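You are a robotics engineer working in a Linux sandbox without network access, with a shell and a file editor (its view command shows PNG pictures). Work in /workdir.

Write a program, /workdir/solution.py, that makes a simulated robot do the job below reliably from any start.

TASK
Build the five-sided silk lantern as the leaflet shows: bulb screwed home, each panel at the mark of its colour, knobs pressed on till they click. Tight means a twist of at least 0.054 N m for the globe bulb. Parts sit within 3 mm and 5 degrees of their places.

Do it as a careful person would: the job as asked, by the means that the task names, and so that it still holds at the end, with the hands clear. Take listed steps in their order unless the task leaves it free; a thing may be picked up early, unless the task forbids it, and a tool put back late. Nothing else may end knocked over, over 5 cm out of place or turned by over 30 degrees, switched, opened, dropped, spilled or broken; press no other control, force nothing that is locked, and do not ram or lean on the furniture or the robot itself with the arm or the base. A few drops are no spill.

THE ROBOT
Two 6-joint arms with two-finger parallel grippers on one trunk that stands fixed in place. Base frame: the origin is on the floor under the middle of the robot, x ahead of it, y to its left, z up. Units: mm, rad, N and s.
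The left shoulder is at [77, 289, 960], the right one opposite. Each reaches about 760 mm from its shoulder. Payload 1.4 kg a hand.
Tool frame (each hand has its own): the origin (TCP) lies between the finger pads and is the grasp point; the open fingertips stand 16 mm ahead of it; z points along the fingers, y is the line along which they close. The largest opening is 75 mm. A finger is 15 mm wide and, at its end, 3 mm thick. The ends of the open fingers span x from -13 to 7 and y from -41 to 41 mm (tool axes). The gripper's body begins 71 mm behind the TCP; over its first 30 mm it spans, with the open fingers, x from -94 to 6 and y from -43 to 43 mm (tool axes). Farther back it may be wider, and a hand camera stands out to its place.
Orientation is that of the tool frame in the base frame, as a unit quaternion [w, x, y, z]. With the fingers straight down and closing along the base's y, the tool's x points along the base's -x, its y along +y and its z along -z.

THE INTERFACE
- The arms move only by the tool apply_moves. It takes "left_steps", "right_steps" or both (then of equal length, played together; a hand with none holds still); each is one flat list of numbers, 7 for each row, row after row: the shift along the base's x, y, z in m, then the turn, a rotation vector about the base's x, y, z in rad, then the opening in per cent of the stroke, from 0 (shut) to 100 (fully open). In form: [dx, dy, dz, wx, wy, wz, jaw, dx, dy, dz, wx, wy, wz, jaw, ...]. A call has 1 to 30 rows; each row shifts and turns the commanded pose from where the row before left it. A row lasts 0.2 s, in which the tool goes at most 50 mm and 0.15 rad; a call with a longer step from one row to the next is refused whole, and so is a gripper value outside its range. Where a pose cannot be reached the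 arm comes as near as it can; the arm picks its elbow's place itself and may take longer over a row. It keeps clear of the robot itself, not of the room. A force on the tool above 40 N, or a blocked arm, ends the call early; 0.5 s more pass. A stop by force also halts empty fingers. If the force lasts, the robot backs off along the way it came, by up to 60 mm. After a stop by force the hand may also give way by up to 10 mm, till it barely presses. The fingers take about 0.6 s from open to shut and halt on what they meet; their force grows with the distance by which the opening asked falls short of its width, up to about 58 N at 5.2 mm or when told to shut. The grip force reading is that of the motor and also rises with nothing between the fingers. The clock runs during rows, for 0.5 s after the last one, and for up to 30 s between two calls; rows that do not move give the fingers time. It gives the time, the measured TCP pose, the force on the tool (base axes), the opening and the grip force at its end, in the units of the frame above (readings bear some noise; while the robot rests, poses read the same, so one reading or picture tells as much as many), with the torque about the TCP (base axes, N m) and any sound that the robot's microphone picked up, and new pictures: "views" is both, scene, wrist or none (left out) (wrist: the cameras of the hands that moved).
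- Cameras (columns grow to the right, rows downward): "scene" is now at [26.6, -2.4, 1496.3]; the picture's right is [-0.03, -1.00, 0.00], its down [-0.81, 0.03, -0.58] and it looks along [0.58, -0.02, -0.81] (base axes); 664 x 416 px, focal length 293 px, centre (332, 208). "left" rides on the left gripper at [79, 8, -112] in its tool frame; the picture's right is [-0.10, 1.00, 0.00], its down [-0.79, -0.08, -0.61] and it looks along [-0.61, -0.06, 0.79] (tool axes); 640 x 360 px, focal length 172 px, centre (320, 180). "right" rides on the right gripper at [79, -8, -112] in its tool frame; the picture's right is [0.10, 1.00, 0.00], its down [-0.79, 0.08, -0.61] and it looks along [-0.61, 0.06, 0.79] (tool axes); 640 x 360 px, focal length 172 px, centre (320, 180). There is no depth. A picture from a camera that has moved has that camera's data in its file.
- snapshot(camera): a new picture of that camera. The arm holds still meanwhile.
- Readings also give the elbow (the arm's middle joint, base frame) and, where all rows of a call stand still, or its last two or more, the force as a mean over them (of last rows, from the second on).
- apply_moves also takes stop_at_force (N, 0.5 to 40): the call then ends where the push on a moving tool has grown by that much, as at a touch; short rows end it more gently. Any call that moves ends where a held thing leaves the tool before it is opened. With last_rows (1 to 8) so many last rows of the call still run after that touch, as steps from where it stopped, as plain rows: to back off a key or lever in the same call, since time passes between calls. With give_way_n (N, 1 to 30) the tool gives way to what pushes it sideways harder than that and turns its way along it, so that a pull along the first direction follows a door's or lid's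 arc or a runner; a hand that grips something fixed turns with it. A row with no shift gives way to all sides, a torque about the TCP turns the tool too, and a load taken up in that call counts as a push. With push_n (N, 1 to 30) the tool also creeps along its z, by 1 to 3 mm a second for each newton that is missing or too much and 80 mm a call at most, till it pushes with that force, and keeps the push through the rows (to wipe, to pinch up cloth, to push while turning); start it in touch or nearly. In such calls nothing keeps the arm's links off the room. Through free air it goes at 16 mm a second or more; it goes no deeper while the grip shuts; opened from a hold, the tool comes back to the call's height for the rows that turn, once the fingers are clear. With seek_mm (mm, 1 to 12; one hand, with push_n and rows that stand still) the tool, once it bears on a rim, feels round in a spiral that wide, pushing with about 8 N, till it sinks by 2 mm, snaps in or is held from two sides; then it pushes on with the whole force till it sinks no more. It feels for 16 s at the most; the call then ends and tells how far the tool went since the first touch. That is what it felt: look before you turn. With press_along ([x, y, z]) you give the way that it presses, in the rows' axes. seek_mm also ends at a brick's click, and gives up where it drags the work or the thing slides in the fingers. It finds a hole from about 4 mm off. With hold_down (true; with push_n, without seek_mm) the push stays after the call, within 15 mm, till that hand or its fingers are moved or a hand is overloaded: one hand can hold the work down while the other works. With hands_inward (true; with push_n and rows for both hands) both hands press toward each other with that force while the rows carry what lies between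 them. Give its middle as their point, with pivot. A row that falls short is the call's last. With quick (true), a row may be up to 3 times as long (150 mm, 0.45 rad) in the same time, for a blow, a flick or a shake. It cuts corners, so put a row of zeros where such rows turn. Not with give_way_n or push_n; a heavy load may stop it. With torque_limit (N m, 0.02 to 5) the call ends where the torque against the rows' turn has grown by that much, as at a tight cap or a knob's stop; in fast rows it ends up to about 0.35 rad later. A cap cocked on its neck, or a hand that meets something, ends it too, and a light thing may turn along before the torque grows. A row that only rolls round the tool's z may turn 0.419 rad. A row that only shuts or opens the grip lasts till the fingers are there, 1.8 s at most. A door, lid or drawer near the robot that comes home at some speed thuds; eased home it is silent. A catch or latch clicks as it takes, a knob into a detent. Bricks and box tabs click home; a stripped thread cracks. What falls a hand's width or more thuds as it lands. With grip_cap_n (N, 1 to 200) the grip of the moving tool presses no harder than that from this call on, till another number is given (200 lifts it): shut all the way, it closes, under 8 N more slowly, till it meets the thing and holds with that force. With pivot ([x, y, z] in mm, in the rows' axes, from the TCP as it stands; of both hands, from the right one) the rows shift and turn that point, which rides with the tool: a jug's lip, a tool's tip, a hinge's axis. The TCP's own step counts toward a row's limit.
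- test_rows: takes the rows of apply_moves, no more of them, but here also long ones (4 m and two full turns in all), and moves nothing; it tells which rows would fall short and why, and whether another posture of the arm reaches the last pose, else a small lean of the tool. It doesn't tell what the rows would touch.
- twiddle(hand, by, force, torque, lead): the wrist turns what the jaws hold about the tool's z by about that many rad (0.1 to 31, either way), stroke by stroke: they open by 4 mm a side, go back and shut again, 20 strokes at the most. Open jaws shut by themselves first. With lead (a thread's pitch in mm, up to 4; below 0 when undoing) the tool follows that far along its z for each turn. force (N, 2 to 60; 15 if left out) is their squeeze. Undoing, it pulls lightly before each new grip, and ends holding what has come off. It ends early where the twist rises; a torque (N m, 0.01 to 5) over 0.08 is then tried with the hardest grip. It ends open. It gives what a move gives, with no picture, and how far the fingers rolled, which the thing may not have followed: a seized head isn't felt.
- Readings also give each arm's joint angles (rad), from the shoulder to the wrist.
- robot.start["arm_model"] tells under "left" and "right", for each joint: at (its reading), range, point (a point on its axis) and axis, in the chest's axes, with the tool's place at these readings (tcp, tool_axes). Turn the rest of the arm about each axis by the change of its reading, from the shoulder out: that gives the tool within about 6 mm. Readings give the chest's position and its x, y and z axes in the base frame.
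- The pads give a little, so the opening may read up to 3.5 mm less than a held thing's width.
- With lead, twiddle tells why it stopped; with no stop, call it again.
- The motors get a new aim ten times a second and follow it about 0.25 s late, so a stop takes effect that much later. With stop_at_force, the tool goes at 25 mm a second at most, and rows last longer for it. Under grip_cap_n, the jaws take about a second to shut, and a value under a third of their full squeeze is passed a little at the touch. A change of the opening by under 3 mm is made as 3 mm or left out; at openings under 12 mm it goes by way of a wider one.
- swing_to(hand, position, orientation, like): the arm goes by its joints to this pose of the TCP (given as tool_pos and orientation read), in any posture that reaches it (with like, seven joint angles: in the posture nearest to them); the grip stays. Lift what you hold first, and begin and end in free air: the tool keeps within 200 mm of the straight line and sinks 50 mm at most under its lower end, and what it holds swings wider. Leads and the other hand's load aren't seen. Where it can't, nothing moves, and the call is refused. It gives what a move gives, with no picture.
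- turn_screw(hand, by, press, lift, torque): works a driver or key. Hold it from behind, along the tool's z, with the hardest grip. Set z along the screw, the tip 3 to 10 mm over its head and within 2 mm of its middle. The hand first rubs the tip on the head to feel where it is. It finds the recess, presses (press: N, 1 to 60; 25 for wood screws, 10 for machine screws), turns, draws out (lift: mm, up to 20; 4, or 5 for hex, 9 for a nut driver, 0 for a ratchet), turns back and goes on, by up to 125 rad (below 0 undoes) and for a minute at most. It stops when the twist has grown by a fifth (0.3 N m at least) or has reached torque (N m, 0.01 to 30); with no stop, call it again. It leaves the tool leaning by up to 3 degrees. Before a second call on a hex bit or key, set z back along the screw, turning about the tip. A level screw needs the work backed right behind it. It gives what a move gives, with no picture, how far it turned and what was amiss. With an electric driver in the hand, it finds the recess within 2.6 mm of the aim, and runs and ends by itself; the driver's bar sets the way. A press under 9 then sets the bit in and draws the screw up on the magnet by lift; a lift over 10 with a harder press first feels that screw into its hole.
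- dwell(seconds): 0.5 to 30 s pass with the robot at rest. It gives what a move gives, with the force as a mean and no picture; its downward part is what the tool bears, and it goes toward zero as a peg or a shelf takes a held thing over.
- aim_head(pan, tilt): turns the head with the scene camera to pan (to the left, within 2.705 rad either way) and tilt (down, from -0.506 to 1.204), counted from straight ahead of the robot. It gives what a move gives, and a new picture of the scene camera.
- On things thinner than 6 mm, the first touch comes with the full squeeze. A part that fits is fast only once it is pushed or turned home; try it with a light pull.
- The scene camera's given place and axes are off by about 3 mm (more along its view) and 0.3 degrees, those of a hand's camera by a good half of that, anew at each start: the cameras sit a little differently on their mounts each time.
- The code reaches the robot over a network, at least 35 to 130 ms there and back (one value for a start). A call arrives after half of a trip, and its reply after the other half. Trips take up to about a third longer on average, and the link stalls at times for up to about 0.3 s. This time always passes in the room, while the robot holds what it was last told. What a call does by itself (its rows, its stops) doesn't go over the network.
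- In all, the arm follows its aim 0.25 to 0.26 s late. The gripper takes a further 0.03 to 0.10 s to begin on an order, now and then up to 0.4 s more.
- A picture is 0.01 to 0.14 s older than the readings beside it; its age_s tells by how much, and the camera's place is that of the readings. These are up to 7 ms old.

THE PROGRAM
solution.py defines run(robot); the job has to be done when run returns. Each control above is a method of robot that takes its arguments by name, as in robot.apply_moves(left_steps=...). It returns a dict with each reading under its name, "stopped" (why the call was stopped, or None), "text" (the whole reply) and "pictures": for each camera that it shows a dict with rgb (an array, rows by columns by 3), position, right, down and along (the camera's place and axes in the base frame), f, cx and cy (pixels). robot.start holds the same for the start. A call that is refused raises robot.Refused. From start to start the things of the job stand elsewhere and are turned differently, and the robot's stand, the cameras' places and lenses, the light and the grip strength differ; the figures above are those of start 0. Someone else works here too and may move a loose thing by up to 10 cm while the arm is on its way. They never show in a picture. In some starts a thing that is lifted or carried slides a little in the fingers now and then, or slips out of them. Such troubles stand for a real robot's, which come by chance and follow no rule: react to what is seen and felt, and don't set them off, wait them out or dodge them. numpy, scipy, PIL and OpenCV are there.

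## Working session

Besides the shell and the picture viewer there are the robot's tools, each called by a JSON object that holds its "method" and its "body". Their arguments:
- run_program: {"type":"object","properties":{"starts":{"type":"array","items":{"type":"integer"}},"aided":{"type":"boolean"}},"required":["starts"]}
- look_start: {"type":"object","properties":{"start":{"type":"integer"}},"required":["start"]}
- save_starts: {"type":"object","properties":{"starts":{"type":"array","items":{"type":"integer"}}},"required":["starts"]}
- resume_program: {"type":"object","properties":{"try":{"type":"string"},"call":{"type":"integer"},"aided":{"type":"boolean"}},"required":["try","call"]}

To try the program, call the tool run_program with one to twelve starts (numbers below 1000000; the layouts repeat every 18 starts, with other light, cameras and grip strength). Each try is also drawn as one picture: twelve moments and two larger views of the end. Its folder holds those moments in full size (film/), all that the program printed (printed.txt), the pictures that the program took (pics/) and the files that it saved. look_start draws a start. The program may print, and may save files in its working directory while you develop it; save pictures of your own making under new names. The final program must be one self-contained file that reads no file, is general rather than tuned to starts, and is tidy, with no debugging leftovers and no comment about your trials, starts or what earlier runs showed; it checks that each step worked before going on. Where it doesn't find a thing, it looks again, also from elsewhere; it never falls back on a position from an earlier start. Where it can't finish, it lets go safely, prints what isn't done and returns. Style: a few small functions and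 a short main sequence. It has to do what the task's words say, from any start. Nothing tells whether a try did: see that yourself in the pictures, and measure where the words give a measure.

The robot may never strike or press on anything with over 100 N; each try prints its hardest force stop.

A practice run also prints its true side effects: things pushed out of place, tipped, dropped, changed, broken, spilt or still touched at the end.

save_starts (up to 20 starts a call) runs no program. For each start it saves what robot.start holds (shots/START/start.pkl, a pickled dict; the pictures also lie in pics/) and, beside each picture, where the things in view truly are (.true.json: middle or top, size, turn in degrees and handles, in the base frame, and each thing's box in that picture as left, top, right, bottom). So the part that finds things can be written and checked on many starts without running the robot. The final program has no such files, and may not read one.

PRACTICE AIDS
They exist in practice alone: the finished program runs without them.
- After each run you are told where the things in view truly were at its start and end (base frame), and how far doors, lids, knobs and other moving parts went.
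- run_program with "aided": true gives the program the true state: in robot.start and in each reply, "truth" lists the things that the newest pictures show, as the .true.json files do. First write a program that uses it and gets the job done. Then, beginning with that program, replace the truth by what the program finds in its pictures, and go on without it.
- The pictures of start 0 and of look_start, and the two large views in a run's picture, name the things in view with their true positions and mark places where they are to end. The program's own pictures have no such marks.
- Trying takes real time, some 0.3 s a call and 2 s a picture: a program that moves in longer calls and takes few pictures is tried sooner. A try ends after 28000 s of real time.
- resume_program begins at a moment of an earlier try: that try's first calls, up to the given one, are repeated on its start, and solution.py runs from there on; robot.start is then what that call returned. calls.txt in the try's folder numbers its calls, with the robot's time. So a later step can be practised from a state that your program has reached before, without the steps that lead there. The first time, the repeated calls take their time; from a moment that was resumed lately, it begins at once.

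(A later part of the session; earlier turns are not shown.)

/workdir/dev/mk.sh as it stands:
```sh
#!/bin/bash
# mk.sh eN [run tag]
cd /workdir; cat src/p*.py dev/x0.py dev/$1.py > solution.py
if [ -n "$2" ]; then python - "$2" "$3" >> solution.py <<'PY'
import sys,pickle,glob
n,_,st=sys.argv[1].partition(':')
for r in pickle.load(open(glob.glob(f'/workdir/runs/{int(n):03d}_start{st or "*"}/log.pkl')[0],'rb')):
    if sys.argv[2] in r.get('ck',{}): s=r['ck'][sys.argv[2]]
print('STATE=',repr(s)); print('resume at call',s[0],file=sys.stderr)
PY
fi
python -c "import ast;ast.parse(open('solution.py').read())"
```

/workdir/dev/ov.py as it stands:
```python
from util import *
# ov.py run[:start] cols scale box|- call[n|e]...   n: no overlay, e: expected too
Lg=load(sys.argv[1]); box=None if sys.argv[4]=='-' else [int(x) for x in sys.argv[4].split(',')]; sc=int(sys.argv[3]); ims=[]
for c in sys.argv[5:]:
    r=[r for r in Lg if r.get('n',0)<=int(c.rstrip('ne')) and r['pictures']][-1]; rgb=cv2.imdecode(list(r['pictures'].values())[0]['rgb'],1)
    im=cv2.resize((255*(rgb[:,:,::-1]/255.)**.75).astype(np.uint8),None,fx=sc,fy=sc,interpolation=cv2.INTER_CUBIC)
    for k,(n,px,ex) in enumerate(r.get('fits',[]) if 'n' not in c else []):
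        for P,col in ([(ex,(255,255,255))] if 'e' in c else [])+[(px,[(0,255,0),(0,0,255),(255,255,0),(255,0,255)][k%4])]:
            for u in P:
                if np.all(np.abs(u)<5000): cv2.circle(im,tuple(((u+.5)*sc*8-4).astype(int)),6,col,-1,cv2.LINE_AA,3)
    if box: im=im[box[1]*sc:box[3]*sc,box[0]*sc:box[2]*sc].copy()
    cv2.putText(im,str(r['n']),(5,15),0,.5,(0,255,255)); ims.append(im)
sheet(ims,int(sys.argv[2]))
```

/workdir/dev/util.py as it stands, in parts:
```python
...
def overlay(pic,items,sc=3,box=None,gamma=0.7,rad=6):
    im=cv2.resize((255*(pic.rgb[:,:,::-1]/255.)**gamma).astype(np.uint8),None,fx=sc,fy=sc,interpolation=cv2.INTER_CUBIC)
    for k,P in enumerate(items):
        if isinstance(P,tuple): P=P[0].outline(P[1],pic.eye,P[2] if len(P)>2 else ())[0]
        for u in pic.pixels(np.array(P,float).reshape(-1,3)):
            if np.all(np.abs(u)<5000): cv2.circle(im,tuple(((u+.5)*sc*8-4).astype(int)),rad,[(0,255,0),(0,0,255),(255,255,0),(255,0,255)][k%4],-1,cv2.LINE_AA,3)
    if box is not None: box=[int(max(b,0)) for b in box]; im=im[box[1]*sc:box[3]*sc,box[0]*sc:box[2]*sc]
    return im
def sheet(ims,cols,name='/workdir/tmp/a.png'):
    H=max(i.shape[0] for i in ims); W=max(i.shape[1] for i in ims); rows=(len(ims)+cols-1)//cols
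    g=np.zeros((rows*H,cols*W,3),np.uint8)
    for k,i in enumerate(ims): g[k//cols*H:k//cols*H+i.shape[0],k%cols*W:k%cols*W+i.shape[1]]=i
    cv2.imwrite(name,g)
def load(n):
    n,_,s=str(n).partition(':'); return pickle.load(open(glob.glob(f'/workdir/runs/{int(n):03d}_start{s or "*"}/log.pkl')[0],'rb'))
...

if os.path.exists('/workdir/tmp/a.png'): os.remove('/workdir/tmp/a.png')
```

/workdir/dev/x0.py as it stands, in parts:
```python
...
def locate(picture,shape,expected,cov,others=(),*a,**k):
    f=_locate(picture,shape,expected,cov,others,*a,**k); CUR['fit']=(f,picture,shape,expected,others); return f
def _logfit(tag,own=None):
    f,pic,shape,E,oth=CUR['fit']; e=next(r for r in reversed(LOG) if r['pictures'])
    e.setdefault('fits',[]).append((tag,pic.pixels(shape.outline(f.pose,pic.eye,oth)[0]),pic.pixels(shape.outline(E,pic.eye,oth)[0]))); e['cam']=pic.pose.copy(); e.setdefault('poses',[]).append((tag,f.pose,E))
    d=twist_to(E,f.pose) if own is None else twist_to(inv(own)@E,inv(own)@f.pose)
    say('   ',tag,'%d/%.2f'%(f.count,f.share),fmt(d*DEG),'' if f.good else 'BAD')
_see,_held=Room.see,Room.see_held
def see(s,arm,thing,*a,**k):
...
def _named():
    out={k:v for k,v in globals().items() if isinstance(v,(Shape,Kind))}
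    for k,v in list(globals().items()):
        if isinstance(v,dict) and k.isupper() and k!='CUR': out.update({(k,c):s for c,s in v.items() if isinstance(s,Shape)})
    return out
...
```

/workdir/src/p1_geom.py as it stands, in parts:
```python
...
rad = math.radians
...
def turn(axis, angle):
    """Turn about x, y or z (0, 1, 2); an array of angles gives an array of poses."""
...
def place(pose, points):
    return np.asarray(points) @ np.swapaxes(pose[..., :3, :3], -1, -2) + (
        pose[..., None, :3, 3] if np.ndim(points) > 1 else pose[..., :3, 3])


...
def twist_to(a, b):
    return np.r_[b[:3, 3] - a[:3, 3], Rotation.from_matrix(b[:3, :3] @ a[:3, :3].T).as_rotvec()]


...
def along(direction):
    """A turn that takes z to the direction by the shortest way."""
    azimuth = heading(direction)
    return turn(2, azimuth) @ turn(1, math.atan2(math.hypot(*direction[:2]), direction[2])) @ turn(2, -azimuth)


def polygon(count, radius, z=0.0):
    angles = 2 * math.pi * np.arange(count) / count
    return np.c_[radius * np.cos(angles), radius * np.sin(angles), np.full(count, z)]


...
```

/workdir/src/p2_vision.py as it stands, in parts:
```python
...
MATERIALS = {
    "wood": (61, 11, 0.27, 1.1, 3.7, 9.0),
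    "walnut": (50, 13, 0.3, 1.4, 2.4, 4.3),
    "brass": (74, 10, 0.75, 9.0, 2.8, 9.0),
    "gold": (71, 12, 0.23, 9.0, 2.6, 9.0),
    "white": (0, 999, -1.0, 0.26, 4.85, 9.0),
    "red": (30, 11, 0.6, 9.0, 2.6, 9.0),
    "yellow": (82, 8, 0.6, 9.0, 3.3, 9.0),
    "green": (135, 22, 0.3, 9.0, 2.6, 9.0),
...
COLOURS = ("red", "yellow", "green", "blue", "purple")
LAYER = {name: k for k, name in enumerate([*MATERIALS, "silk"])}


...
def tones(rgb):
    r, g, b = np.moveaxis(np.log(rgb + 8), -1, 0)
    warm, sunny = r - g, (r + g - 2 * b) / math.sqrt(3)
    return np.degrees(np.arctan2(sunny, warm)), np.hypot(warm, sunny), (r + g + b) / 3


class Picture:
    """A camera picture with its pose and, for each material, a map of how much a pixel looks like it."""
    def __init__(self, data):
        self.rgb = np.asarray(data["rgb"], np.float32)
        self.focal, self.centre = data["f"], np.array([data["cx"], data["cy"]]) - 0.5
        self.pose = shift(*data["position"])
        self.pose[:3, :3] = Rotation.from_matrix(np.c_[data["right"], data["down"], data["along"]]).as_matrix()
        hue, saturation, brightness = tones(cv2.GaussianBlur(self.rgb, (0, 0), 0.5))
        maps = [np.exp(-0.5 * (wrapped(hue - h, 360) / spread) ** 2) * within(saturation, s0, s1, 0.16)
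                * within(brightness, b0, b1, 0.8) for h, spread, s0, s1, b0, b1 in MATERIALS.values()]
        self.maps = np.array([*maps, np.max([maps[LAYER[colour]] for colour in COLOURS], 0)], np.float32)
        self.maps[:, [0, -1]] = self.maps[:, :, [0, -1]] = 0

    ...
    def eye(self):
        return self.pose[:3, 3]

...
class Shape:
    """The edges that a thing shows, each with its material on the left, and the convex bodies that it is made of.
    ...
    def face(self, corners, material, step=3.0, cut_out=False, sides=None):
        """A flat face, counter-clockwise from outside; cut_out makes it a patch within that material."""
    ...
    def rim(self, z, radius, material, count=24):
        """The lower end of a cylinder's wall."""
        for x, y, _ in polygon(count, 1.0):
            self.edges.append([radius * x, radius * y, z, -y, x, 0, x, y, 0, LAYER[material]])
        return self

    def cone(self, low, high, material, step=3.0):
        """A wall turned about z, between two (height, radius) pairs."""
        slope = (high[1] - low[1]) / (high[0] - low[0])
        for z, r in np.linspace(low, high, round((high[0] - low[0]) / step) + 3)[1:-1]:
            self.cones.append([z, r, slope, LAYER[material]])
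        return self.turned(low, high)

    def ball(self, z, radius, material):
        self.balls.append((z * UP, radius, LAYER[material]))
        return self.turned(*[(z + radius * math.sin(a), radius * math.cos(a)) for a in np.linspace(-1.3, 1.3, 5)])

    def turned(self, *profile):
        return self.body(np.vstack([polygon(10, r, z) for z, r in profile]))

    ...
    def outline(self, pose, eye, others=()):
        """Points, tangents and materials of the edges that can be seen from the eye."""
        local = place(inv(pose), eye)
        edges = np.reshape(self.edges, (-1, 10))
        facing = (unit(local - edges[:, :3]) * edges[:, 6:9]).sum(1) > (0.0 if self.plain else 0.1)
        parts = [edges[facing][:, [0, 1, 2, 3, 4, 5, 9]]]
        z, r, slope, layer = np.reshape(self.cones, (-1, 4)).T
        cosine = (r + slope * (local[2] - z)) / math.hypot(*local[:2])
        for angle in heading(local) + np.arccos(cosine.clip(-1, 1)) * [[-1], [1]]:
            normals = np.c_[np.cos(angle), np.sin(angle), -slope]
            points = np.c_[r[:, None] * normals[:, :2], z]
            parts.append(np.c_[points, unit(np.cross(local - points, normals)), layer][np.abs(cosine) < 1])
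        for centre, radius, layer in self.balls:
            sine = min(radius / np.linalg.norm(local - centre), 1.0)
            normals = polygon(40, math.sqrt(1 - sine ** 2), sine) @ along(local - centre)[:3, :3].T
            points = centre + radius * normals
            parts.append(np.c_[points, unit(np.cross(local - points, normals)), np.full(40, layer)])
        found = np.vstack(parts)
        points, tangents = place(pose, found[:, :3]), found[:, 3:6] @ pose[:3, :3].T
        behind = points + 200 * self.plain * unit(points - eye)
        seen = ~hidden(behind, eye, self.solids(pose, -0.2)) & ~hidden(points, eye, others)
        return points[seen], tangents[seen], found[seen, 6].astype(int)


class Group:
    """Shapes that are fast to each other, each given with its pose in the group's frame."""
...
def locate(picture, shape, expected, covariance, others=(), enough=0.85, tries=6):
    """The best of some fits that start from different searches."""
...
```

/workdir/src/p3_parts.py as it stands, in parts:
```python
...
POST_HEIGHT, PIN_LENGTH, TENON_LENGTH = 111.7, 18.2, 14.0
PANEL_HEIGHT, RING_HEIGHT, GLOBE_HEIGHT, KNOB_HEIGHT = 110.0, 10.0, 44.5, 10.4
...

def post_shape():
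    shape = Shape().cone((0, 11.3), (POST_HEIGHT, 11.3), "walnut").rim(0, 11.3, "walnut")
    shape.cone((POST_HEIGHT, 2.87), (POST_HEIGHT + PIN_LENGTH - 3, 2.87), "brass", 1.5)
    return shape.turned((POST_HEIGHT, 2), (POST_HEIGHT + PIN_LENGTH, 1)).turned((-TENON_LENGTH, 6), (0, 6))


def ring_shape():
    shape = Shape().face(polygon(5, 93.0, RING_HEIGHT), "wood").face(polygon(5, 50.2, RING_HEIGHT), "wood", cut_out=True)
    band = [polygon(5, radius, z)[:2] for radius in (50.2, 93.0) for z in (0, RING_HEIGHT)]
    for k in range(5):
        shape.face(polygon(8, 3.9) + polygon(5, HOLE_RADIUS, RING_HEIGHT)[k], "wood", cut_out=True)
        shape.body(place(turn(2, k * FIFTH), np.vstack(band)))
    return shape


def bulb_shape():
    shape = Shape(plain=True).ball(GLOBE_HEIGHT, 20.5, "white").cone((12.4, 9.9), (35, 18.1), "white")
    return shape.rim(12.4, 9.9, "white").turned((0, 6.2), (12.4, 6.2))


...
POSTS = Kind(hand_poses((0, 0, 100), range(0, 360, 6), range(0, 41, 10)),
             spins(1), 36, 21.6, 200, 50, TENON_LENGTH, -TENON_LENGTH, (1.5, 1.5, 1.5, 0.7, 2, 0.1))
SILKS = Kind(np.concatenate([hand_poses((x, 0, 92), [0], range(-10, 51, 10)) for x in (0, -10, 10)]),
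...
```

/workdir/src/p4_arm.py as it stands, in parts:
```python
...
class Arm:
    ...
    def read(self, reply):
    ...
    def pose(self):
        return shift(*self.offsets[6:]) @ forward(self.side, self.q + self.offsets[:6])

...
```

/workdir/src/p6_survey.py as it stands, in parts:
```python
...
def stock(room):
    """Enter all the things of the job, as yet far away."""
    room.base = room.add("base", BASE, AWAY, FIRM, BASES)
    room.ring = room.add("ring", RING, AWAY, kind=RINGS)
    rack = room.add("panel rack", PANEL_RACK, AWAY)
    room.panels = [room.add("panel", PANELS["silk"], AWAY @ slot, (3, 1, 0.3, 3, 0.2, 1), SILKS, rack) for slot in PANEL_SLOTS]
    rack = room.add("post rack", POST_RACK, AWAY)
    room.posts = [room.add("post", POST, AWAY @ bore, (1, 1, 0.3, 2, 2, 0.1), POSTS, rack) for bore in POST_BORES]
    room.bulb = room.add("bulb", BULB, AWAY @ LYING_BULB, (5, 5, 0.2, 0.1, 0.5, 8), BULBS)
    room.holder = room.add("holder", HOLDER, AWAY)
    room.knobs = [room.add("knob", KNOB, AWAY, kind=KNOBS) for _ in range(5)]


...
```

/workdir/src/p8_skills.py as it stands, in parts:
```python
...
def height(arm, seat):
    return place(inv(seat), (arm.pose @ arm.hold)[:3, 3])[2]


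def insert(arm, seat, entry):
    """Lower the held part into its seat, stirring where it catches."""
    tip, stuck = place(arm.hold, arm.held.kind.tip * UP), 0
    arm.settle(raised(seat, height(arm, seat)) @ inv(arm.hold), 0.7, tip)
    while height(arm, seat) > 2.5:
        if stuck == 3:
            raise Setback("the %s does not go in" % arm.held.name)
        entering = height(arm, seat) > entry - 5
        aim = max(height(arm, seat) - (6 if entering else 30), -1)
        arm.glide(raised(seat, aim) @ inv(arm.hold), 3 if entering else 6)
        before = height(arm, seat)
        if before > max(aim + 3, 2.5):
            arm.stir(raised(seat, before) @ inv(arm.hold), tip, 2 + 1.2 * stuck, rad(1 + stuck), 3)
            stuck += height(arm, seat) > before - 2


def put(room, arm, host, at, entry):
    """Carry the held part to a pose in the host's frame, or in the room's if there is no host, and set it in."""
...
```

```bash
cd /workdir/dev && cat > a45.py <<'E'
from util import *
L=load(25)
ims=[]
for r in L:
    if r['pictures'] and r.get('n') in (32,37,39):
        d=dict(list(r['pictures'].values())[0]); d['rgb']=cv2.imdecode(d['rgb'],1); p=Picture(d); h,s,b=tones(cv2.GaussianBlur(p.rgb,(0,0),0.7))
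        print(r['n'])
        for y in range(110,205,8): print(y,' '.join('%3d/%.2f/%.1f'%(h[y,x],s[y,x],b[y,x]) for x in range(296,356,8)))
E
python a45.py
```

```text
32
110  64/0.29/5.1  62/0.28/5.1  63/0.30/4.7  94/0.10/4.1  67/0.07/5.0 122/0.07/4.6 126/0.07/4.7 119/0.07/4.8
118  64/0.30/5.1  63/0.30/5.1  65/0.31/4.4  66/0.12/4.9  66/0.03/5.4 138/0.05/4.6 128/0.05/4.7 123/0.08/4.8
126  64/0.32/5.0  63/0.30/5.0  58/0.29/3.9  72/0.09/5.2  64/0.05/5.4  76/0.05/5.3 132/0.06/4.6 115/0.07/4.7
134  64/0.28/5.1  60/0.46/3.8  62/0.18/5.0  68/0.07/5.3  69/0.05/5.4  69/0.05/5.4 118/0.07/4.5 113/0.09/4.6
142 102/0.13/3.6  62/0.25/4.8  62/0.10/5.2  66/0.06/5.3  67/0.04/5.4  61/0.05/5.4 112/0.08/4.2 122/0.07/4.3
150 117/0.13/3.4  65/0.26/4.5  61/0.10/5.2  57/0.05/5.3  63/0.01/5.5  62/0.05/5.4  81/0.12/4.2 104/0.12/3.6
158  97/0.12/3.5  66/0.25/4.2  67/0.13/5.0  65/0.08/5.2  68/0.06/5.3  68/0.06/5.3  53/0.20/3.3  68/0.16/4.1
166  81/0.16/3.5  82/0.14/4.0  69/0.16/4.7  64/0.11/5.1  70/0.09/5.2  66/0.13/4.8  76/0.19/2.9  75/0.16/3.8
174 111/0.14/3.8 111/0.06/3.7  99/0.14/3.9  73/0.13/4.7  80/0.13/4.4 109/0.11/3.9  87/0.38/3.0  71/0.19/3.5
182 128/0.07/4.4 104/0.10/3.9  91/0.09/3.9 121/0.09/4.5 122/0.08/4.5 108/0.12/4.2  91/0.30/3.2  77/0.30/3.2
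190 108/0.09/4.4 119/0.09/4.1 106/0.08/4.2 115/0.08/4.6 116/0.09/4.5 100/0.11/4.2  94/0.29/3.3  92/0.19/3.1
198 112/0.11/4.1 119/0.13/4.0 115/0.06/4.4 127/0.09/4.7 119/0.08/4.6 108/0.11/4.3  90/0.19/3.5  93/0.21/3.3
37
110  89/0.09/4.6 127/0.07/4.6 114/0.08/4.8 118/0.06/4.9 119/0.07/4.9  96/0.08/4.8  61/0.41/4.9  62/0.56/4.6
118  63/0.31/4.9 127/0.06/4.7 117/0.09/4.7 116/0.07/4.8  69/0.16/4.5 132/0.07/4.8  62/0.43/4.9  60/0.60/4.1
126  64/0.36/4.9 118/0.08/4.6 125/0.07/4.7  72/0.24/4.3  59/0.02/5.4 119/0.07/4.8  61/0.46/4.9  60/0.54/4.5
134  61/0.24/4.6 111/0.07/4.6  92/0.10/4.8  70/0.07/5.3  62/0.04/5.4  93/0.06/5.0  60/0.51/4.8  61/0.48/4.6
142 128/0.07/4.4 127/0.06/4.7  67/0.14/5.1  70/0.06/5.3  65/0.05/5.4  67/0.05/5.4  59/0.54/4.6  60/0.53/4.5
150 116/0.06/4.3  71/0.16/4.9  65/0.09/5.2  65/0.07/5.3  66/0.04/5.4  64/0.04/5.4  61/0.61/4.2  60/0.67/4.0
158  71/0.17/4.2  69/0.14/5.1  59/0.07/5.3  72/0.06/5.3  65/0.04/5.4  60/0.04/5.4  55/0.20/3.9  62/0.87/3.6
166  64/0.22/4.4  67/0.14/5.0  63/0.07/5.2  62/0.05/5.3 -57/0.01/5.5  63/0.04/5.3  62/0.18/4.3  52/0.25/3.9
174  62/0.31/3.3  66/0.16/4.8  67/0.09/5.2  62/0.06/5.3  75/0.05/5.3  72/0.06/5.3  68/0.19/3.6  69/0.13/3.8
182  47/0.15/3.4  66/0.21/4.1  63/0.11/5.0  66/0.09/5.2  61/0.08/5.2  69/0.16/4.2  85/0.23/3.5  70/0.13/3.7
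190  59/0.09/3.8 116/0.07/4.6  71/0.19/4.5  66/0.14/4.9  64/0.20/4.5  89/0.14/3.8  92/0.12/3.7  74/0.16/3.6
198  65/0.10/3.9 127/0.08/4.7 126/0.07/4.6 101/0.11/4.4 109/0.13/4.0 104/0.14/3.8  89/0.10/3.9  78/0.18/3.4
39
110 111/0.11/3.8 106/0.11/3.5  65/0.40/3.2  54/0.22/4.8  52/0.27/4.6  50/0.38/3.8  57/0.39/4.5  56/0.38/4.6
118  92/0.13/3.7  94/0.16/3.3  55/0.08/2.8  58/0.44/2.8  63/0.35/4.2  52/0.43/4.0  55/0.37/4.1  69/0.34/3.5
126 101/0.14/3.4  61/0.52/3.2  72/0.47/2.8  66/0.35/3.5  64/0.31/4.0  55/0.44/3.3  54/0.42/3.0 103/0.19/3.3
134  61/0.55/3.6  64/0.66/3.5  62/0.56/3.6  66/0.23/4.7  63/0.23/4.8  68/0.34/4.1  66/0.65/3.2  63/0.21/4.0
142  63/0.47/4.3  60/0.49/4.1  63/0.31/4.4  63/0.24/4.7  66/0.25/4.7  66/0.22/4.8  66/0.21/4.5  67/0.20/4.5
150  48/0.80/3.0  65/0.31/4.4  64/0.25/4.6  65/0.22/4.7  65/0.25/4.7  68/0.24/4.7  64/0.19/4.6  68/0.19/4.7
158  58/0.62/3.5  64/0.23/4.6  63/0.19/4.8  69/0.18/4.9  64/0.22/4.8  62/0.25/4.6  60/0.42/2.6  61/0.19/4.7
166  65/0.28/4.0  65/0.19/4.7  71/0.16/4.9  68/0.17/4.9  71/0.22/4.7  64/0.24/4.5  64/0.38/3.0  63/0.22/3.6
174  61/0.29/3.4  63/0.22/4.4  64/0.18/4.7  67/0.18/4.8  69/0.23/4.5  64/0.33/3.8  60/0.31/2.7  46/0.19/2.7
182 119/0.15/2.8  74/0.41/3.0  68/0.35/3.7  61/0.27/4.0  76/0.34/3.7  32/0.35/2.9  68/0.22/4.1  48/0.26/2.6
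190  59/0.22/2.9  73/0.51/4.7  59/0.15/3.8  61/0.30/3.6  52/0.26/3.5  61/0.16/4.6  70/0.30/3.7  70/0.22/3.5
198  68/0.23/3.2  65/0.24/4.1  70/0.19/4.7  66/0.16/4.8  68/0.19/4.8  65/0.36/3.8  67/0.29/4.3  66/0.22/3.6
```

```bash
cd /workdir && python - <<'E'
p='src/p2_vision.py'; s=open(p).read()
s=s.replace('''    "white": (0, 999, -1.0, 0.26, 4.85, 9.0),
''','''    "white": (0, 999, -1.0, 0.26, 4.85, 9.0),
    "ivory": (65, 18, -1.0, 0.36, 3.9, 9.0),
''')
s=s.replace('''LAYER = {name: k for k, name in enumerate([*MATERIALS, "silk"])}
''','''BLENDS = {"silk": dict.fromkeys(COLOURS, 1.0), "glass": {"white": 1.0, "ivory": 0.45}}
LAYER = {name: k for k, name in enumerate([*MATERIALS, *BLENDS])}
''')
s=s.replace('''        self.maps = np.array([*maps, np.max([maps[LAYER[colour]] for colour in COLOURS], 0)], np.float32)
''','''        maps += [np.max([share * maps[LAYER[name]] for name, share in blend.items()], 0) for blend in BLENDS.values()]
        self.maps = np.array(maps, np.float32)
''')
open(p,'w').write(s)
p='src/p3_parts.py'; s=open(p).read()
s=s.replace('''ball(GLOBE_HEIGHT, 20.5, "white").cone((12.4, 9.9), (35, 18.1), "white")''','''ball(GLOBE_HEIGHT, 20.5, "glass").cone((12.4, 9.9), (35, 18.1), "glass")''').replace('rim(12.4, 9.9, "white")','rim(12.4, 9.9, "glass")')
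open(p,'w').write(s)
p='dev/x0.py'; s=open(p).read()
s=s.replace("CUR['fit']=(f,picture,shape,expected,others); return f","CUR['fit']=(f,picture,shape,expected,others); CUR['cov']=cov; return f")
s=s.replace("""e.setdefault('poses',[]).append((tag,f.pose,E))
""","""e.setdefault('poses',[]).append((tag,f.pose,E))
    names={id(v):k for k,v in _named().items()}
    e.setdefault('refit',[]).append(dict(tag=tag,members=[(names.get(id(m)),at) for m,at in getattr(shape,'members',[(shape,np.eye(4))])],E=E,cov=CUR['cov'],others=[o.astype(np.float32) for o in oth],cam=pic.pose.copy(),pose=f.pose,share=f.share,count=f.count))
""")
open(p,'w').write(s)
p='dev/util.py'; s=open(p).read()
s=s.replace("if os.path.exists('/workdir/tmp/a.png')","""def picture_of(r,cam=None):
    d=dict(list(r['pictures'].values())[0]); d['rgb']=cv2.imdecode(d['rgb'],1); p=Picture(d)
    if cam is not None: p.pose=cam
    return p
def cases(run,key=''):
    for r in load(run):
        for c in r.get('refit',[]):
            if key in c['tag']:
                get=lambda n: globals()[n] if isinstance(n,str) else globals()[n[0]][n[1]]
                yield dict(c,n=r['n'],pic=picture_of(r,c['cam']),shape=Group(*[(get(n),at) for n,at in c['members']]),others=[o.astype(float) for o in c['others']],truth=r.get('truth'))
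if os.path.exists('/workdir/tmp/a.png')""")
open(p,'w').write(s)
E
dev/mk.sh e17 24 base
```

```text
resume at call 25
```

{"method": "resume_program", "body": {"try": "024_start1", "call": 25, "aided": true}}

```text
start 1: the program ran to its end; ended at 317 s after 126 calls; force stops 0; side effects: ln post0 is still touched; picture: runs/026_start1/film.png
truly, at the start (base frame, mm): lantern base middle [378.0, -112.0, 770.0], turned 84.0 degrees; grooved post middle [456.0, -280.0, 816.0], turned 172.0 degrees; blue silk panel middle [306.0, -347.0, 801.0], turned 12.0 degrees; grooved post middle [449.0, -324.0, 816.0], turned 172.0 degrees; red silk panel middle [322.0, -422.0, 801.0], turned 12.0 degrees; grooved post middle [442.0, -369.0, 816.0], turned 172.0 degrees; yellow silk panel middle [299.0, -316.0, 801.0], turned 12.0 degrees; grooved post middle [436.0, -413.0, 816.0], turned 172.0 degrees; green silk panel middle [314.0, -387.0, 801.0], turned 12.0 degrees; grooved post middle [429.0, -458.0, 816.0], turned 172.0 degrees; purple silk panel middle [329.0, -453.0, 801.0], turned 12.0 degrees; five-sided crown ring middle [386.0, 137.0, 745.0], turned -102.0 degrees; globe bulb middle [391.0, 316.0, 756.0], turned 115.0 degrees; brass ball knob middle [189.0, -122.0, 750.0], turned -76.0 degrees; brass ball knob middle [241.0, 152.0, 750.0], turned -52.0 degrees; brass ball knob middle [236.0, 61.0, 750.0], turned -118.0 degrees
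truly, at the end (base frame, mm): lantern base middle [360.0, -108.0, 770.0], turned 72.0 degrees; grooved post middle [438.0, -89.0, 832.0], turned 18.0 degrees; blue silk panel middle [306.0, -347.0, 801.0], turned 12.0 degrees; grooved post middle [449.0, -324.0, 816.0], turned 172.0 degrees; red silk panel middle [322.0, -422.0, 801.0], turned 12.0 degrees; grooved post middle [442.0, -369.0, 816.0], turned 172.0 degrees; yellow silk panel middle [299.0, -316.0, 801.0], turned 12.0 degrees; grooved post middle [436.0, -413.0, 816.0], turned 172.0 degrees; green silk panel middle [314.0, -387.0, 801.0], turned 12.0 degrees; grooved post middle [429.0, -458.0, 816.0], turned 172.0 degrees; purple silk panel middle [329.0, -453.0, 801.0], turned 12.0 degrees; five-sided crown ring middle [386.0, 137.0, 745.0], turned -102.0 degrees; globe bulb middle [370.0, -111.0, 818.0], turned 78.0 degrees; brass ball knob middle [189.0, -122.0, 750.0], turned -76.0 degrees; brass ball knob middle [241.0, 152.0, 750.0], turned -52.0 degrees; brass ball knob middle [236.0, 61.0, 750.0], turned -118.0 degrees
 38.7
50    bear [2.2 -0.6 0.3 0.1 -0.4 -0.5] F [-1.1 -1.3 5.0] o 38.7
51    bear [2.9 -0.4 0.6 0.2 -0.6 -0.6] F [-1.4 -1.2 3.6] o 38.7
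54     l see bulb 44/0.83 [1.1 -0.4 1.2 -0.1 -0.5 0.0] 
54    truth bulb [-0.3 -0.2 84.0] y-85 t0;
55 CHECKPOINT bulb
58     r see base 316/0.88 [2.0 -1.5 -0.0 -0.1 0.2 -0.2] 
124     r see bulb 35/0.88 [-1.2 0.4 2.1 0.0 -0.1 0.0] 
124    truth bulb [-0.3 -0.2 78.0] y-84 t0;
125 CHECKPOINT screwed
125 TAKE post right cost 0.7 lean 10 10 [453.6 -287.5 758.8]
127     r see post rack 445/0.88 [6.9 2.3 -1.2 -0.3 -0.5 1.9] 
127     r see post 69/0.77 [-0.7 -3.4 -0.0 1.2 -0.2 -0.3] 
130     r see post 71/0.79 [0.3 -0.0 0.1 -0.7 0.3 -0.1] 
132   gripped 21.6 [-0.2 0.0 2.0 0.0 -0.4 0.0] F [0.4 0.3 3.4]
134     r held post 63/0.73 [4.2 -0.5 0.6 0.3 2.2 0.0] 
137     r held post 67/0.74 [10.4 0.6 -0.3 -0.1 4.8 0.0] 
137     r see base 301/0.89 [-3.2 2.3 1.5 0.0 0.2 0.3] 
140     r held post 78/0.86 [10.9 0.5 -0.3 -0.2 5.1 0.0] 
140     r see base 270/0.87 [0.4 -0.4 0.3 -0.0 -0.0 -0.1] 
142    over [-0.8 -0.7 17.9 -0.0 0.4 -0.2] F [1.7 0.0 0.1] o 21.6
144    glide [1.0 0.0 16.8 0.1 -0.2 -0.0] F [2.5 0.9 2.2] o 21.6
145    STIR [-0.2 -0.6 16.5 -0.0 -0.1 -0.3] F [2.8 -0.2 2.7] o 21.6
146    glide [-1.1 -1.4 14.3 -0.2 0.1 -0.3] F [-0.9 -0.4 2.0] o 21.6
147    STIR [-2.5 -2.5 4.3 -0.7 0.7 -0.2] F [-0.5 0.2 0.2] o 21.6
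148    glide [-0.6 -1.3 2.9 -0.4 0.3 -0.2] F [1.7 0.0 2.2] o 21.6
149    STIR [-0.8 -2.0 2.8 -0.7 0.3 -0.7] F [2.5 -0.1 2.8] o 21.6
150    glide [-0.5 -1.6 2.9 -0.6 0.1 -0.5] F [1.7 0.1 2.1] o 21.6
151    STIR [-0.9 -1.1 2.9 -1.0 0.0 -0.5] F [3.1 -0.5 5.2] o 21.6
Traceback (most recent call last):
  File "solution.py", line 1289, in run
    try: f(Rec(robot))
         ~^^^^^^^^^^^^
  File "solution.py", line 1357, in run
    tag,f=STEPS[k]; f(room); room.done=k+1; report(room,{'screwed':'bulb'}.get(tag,tag.rstrip('01234'))); checkpoint(room,tag)
                    ~^^^^^^
  File "solution.py", line 1225, in set_post
    arm = bring(room, post, room.base, at)
  File "solution.py", line 1138, in bring
    put(room, arm, host, end, part.kind.entry)
    ~~~^^^^^^^^^^^^^^^^^^^^^^^^^^^^^^^^^^^^^^^
  File "solution.py", line 1121, in put
    insert(arm, tool(-entry) @ arm.hold, entry)
    ~~~~~~^^^^^^^^^^^^^^^^^^^^^^^^^^^^^^^^^^^^^
  File "solution.py", line 1313, in g
    r=f(*a,**k)
  File "solution.py", line 1098, in insert
    raise Setback("the %s does not go in" % arm.held.name)
<run_path>.Setback: the post does not go in
```

```bash
cd /workdir/dev && head -30 ../runs/026_start1/printed.txt; python ov.py 26 3 3 220,40,440,240 127 130 134e 137e 140e 140n
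```

```text
25 TAKE bulb left cost 0.7 lean 24 50 [359.2 319.0 745.6]
28     l see bulb 40/0.87 [-4.5 7.4 -1.7 -0.1 0.3 -9.8] 
31     l see bulb 39/0.80 [1.2 0.7 0.6 -0.1 -0.3 -0.3] 
37   gripped 38.7 [-1.1 0.0 0.2 0.0 0.1 -0.0] F [0.0 -0.3 1.4]
39     l held bulb 32/0.74 [2.1 -0.0 1.5 0.0 0.2 0.1] 
41     l held bulb 29/0.66 [1.8 0.5 1.7 -0.7 -0.2 1.3] 
41     l see base 223/0.93 [-1.5 -5.5 3.0 -0.3 -0.1 -0.7] 
44     l held bulb 31/0.70 [1.9 0.5 1.4 -0.8 -0.1 1.4] 
44     l see base 225/0.93 [-1.8 -0.5 -1.3 0.1 0.1 -0.1] 
45    over [-0.4 0.8 12.6 0.3 0.2 0.1] F [-0.4 1.1 1.1] o 38.7
47    glide [0.7 0.1 8.2 0.0 0.0 0.1] F [0.2 -0.2 1.3] o 38.7
48    glide [2.6 -0.1 5.2 0.1 -0.5 -0.2] F [0.2 -0.3 1.3] o 38.7
49    glide [2.6 0.0 0.7 0.2 -0.5 -0.4] F [0.0 -1.8 1.9] o 38.7
50    bear [2.2 -0.6 0.3 0.1 -0.4 -0.5] F [-1.1 -1.3 5.0] o 38.7
51    bear [2.9 -0.4 0.6 0.2 -0.6 -0.6] F [-1.4 -1.2 3.6] o 38.7
54     l see bulb 44/0.83 [1.1 -0.4 1.2 -0.1 -0.5 0.0] 
54    truth bulb [-0.3 -0.2 84.0] y-85 t0;
55 CHECKPOINT bulb
58     r see base 316/0.88 [2.0 -1.5 -0.0 -0.1 0.2 -0.2] 
124     r see bulb 35/0.88 [-1.2 0.4 2.1 0.0 -0.1 0.0] 
124    truth bulb [-0.3 -0.2 78.0] y-84 t0;
125 CHECKPOINT screwed
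125 TAKE post right cost 0.7 lean 10 10 [453.6 -287.5 758.8]
127     r see post rack 445/0.88 [6.9 2.3 -1.2 -0.3 -0.5 1.9] 
127     r see post 69/0.77 [-0.7 -3.4 -0.0 1.2 -0.2 -0.3] 
130     r see post 71/0.79 [0.3 -0.0 0.1 -0.7 0.3 -0.1] 
132   gripped 21.6 [-0.2 0.0 2.0 0.0 -0.4 0.0] F [0.4 0.3 3.4]
134     r held post 63/0.73 [4.2 -0.5 0.6 0.3 2.2 0.0] 
137     r held post 67/0.74 [10.4 0.6 -0.3 -0.1 4.8 0.0] 
137     r see base 301/0.89 [-3.2 2.3 1.5 0.0 0.2 0.3] 
```

View /workdir/tmp/a.png

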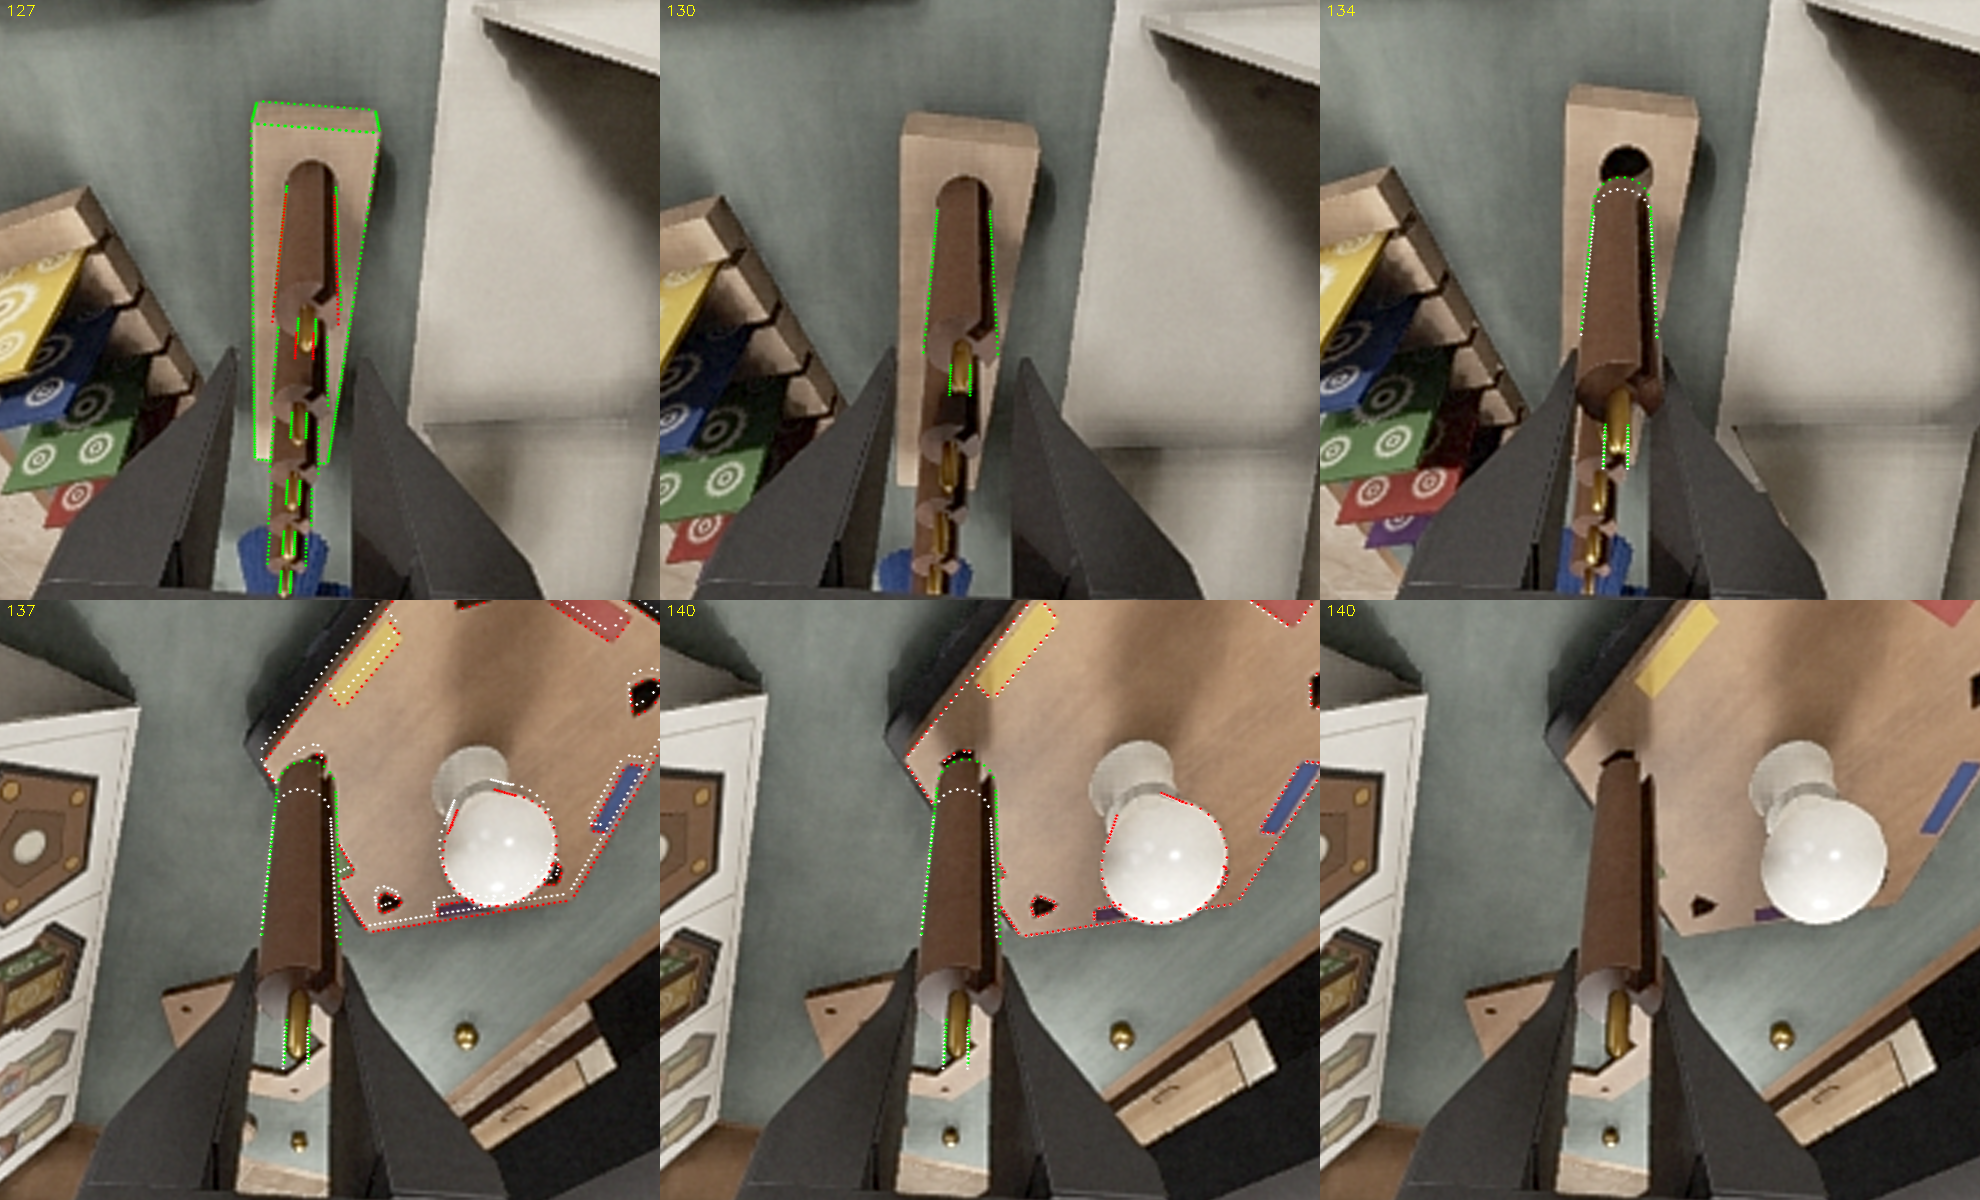

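```bash
cd /workdir/dev && python ov.py 26 3 8 300,140,360,210 130n 134n 137n
```

```text
(no output)
```

View /workdir/tmp/a.png

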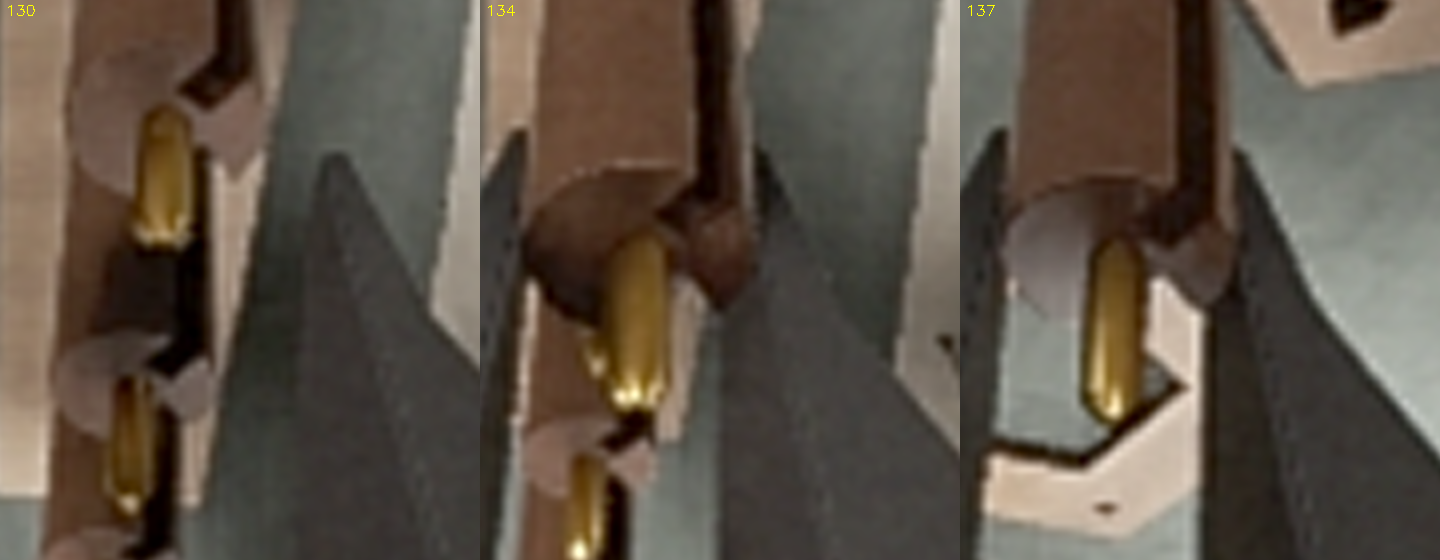

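```bash
cd /workdir/dev && cat > a46.py <<'E'
from util import *
import util
def post_shape(H=111.7,L=18.2,g=2.5,R=11.3,r=2.87):
    shape = Shape().cone((0, R), (H, R), "walnut").rim(0, R, "walnut")
    shape.cone((H, r), (H + L - r, r), "brass", 1.5).rim(H,r,"brass",16).ball(H+L-r,r,"brass")
    for sign in (-1,1):
        for s2 in (-1,1):
            a=rad(126*sign)+s2*math.asin(g/R)
            rect=place(turn(2,a),[[R,0,0],[R,s2*1,0],[R,s2*1,H],[R,0,H]])
            shape.face(rect[::s2],"walnut",6,sides=(3,))
    return shape.turned((-TENON_LENGTH, 6), (0, 6))
if __name__=='__main__':
  ims=[]
  for c in cases(26,'post'):
    if 'rack' in c['tag']: continue
    S=post_shape(); f=locate(c['pic'],S,c['E'],c['cov'],c['others'])
    print(c['n'],c['tag'],f.count,round(f.share,2),twist_to(c['E'],f.pose)*[1,1,1,57.3,57.3,57.3],np.sqrt(np.diag(f.covariance))*[1,1,1,57.3,57.3,57.3])
    ims.append(overlay(c['pic'],[(S,f.pose,c['others'])],5,(290,80,370,210),rad=8))
  sheet(ims,5)
E
python a46.py
```

```text
127 r see post 102 0.63 [-0.41 -2.92 -0.27 -2.48  0.35 -0.83] [0.25 1.3  0.62 0.66 0.13 0.79]
130 r see post 124 0.77 [ 0.36 -1.28 -1.25 -3.73  0.5  -0.67] [0.17 0.97 0.69 0.58 0.1  0.71]
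134 r held post 113 0.68 [-0.31  2.41 -4.93 -0.4   0.37 -0.05] [0.12 0.35 0.64 0.31 0.09 0.1 ]
137 r held post 126 0.74 [ 0.79 -5.22 -4.74 -0.44  0.37  0.1 ] [0.21 0.39 0.61 0.31 0.15 0.1 ]
140 r held post 137 0.81 [ 2.27 -8.53 -6.22 -2.77 -0.7   0.11] [0.17 0.3  0.53 0.26 0.12 0.1 ]
```

View /workdir/tmp/a.png

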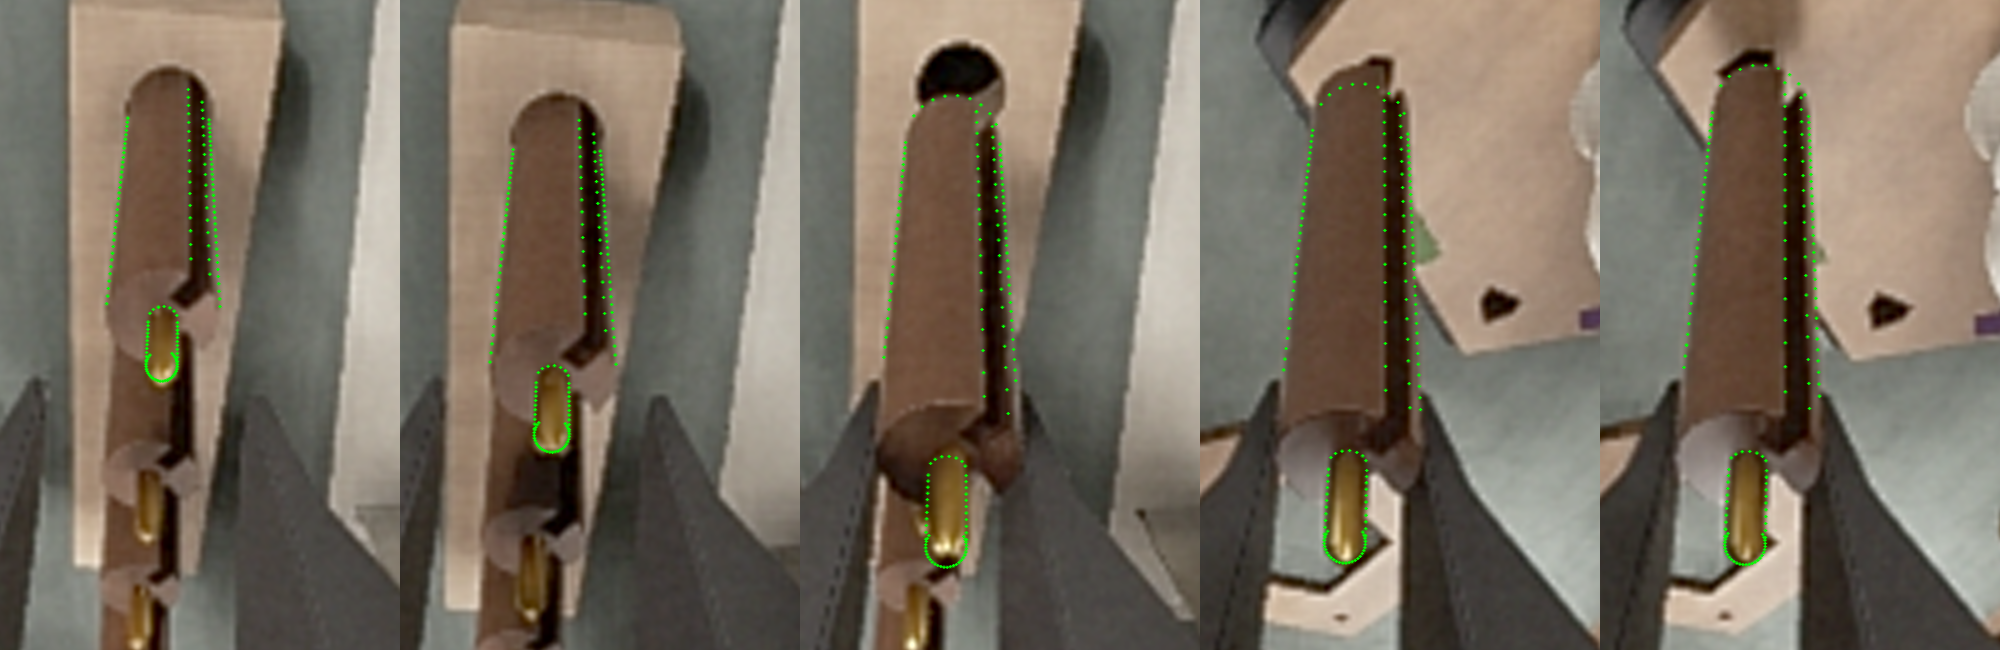

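```bash
cd /workdir && python - <<'E'
p='src/p2_vision.py'; s=open(p).read()
s=s.replace("""            normals = polygon(40, math.sqrt(1 - sine ** 2), sine) @ along(local - centre)[:3, :3].T
""","""            normals = polygon(round(9 * radius ** 0.5), math.sqrt(1 - sine ** 2), sine) @ along(local - centre)[:3, :3].T
""").replace("np.full(40, layer)","np.full(len(points), layer)")
open(p,'w').write(s)
p='src/p3_parts.py'; s=open(p).read()
a=s.index('def post_shape'); b=s.index('def ring_shape')
s=s[:a]+'''def post_shape():
    shape, tip = Shape().cone((0, 11.3), (POST_HEIGHT, 11.3), "walnut", 4).rim(0, 11.3, "walnut", 56), POST_HEIGHT + PIN_LENGTH - 2.9
    shape.cone((POST_HEIGHT, 2.9), (tip, 2.9), "brass", 2).rim(POST_HEIGHT, 2.9, "brass", 16).ball(tip, 2.9, "brass")
    for groove, lip in itertools.product((-126, 126), (-1, 1)):
        strip = [[11.3, 0, 0], [11.3, lip, 0], [11.3, lip, POST_HEIGHT], [11.3, 0, POST_HEIGHT]]
        shape.face(place(turn(2, rad(groove + 12.8 * lip)), strip[::lip]), "walnut", 8, sides=[3])
    return shape.turned((-TENON_LENGTH, 6), (0, 6))


'''+s[b:]
s=s.replace("(1.5, 1.5, 1.5, 0.7, 2, 0.1))","(2.5, 1.5, 2.5, 0.7, 3, 1))")
open(p,'w').write(s)
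p='src/p8_skills.py'; s=open(p).read()
s=s.replace("""            stuck += height(arm, seat) > before - 2
""","""            stuck += height(arm, seat) > before - 2
            if stuck and height(arm, seat) < min(entry / 2, 6):
                return
""")
open(p,'w').write(s)
p='src/p6_survey.py'; s=open(p).read()
s=s.replace("(1, 1, 0.3, 2, 2, 0.1), POSTS","(1, 1, 0.3, 2, 2, 1), POSTS")
open(p,'w').write(s)
E
dev/mk.sh e17 26 screwed
```

```text
resume at call 125
```

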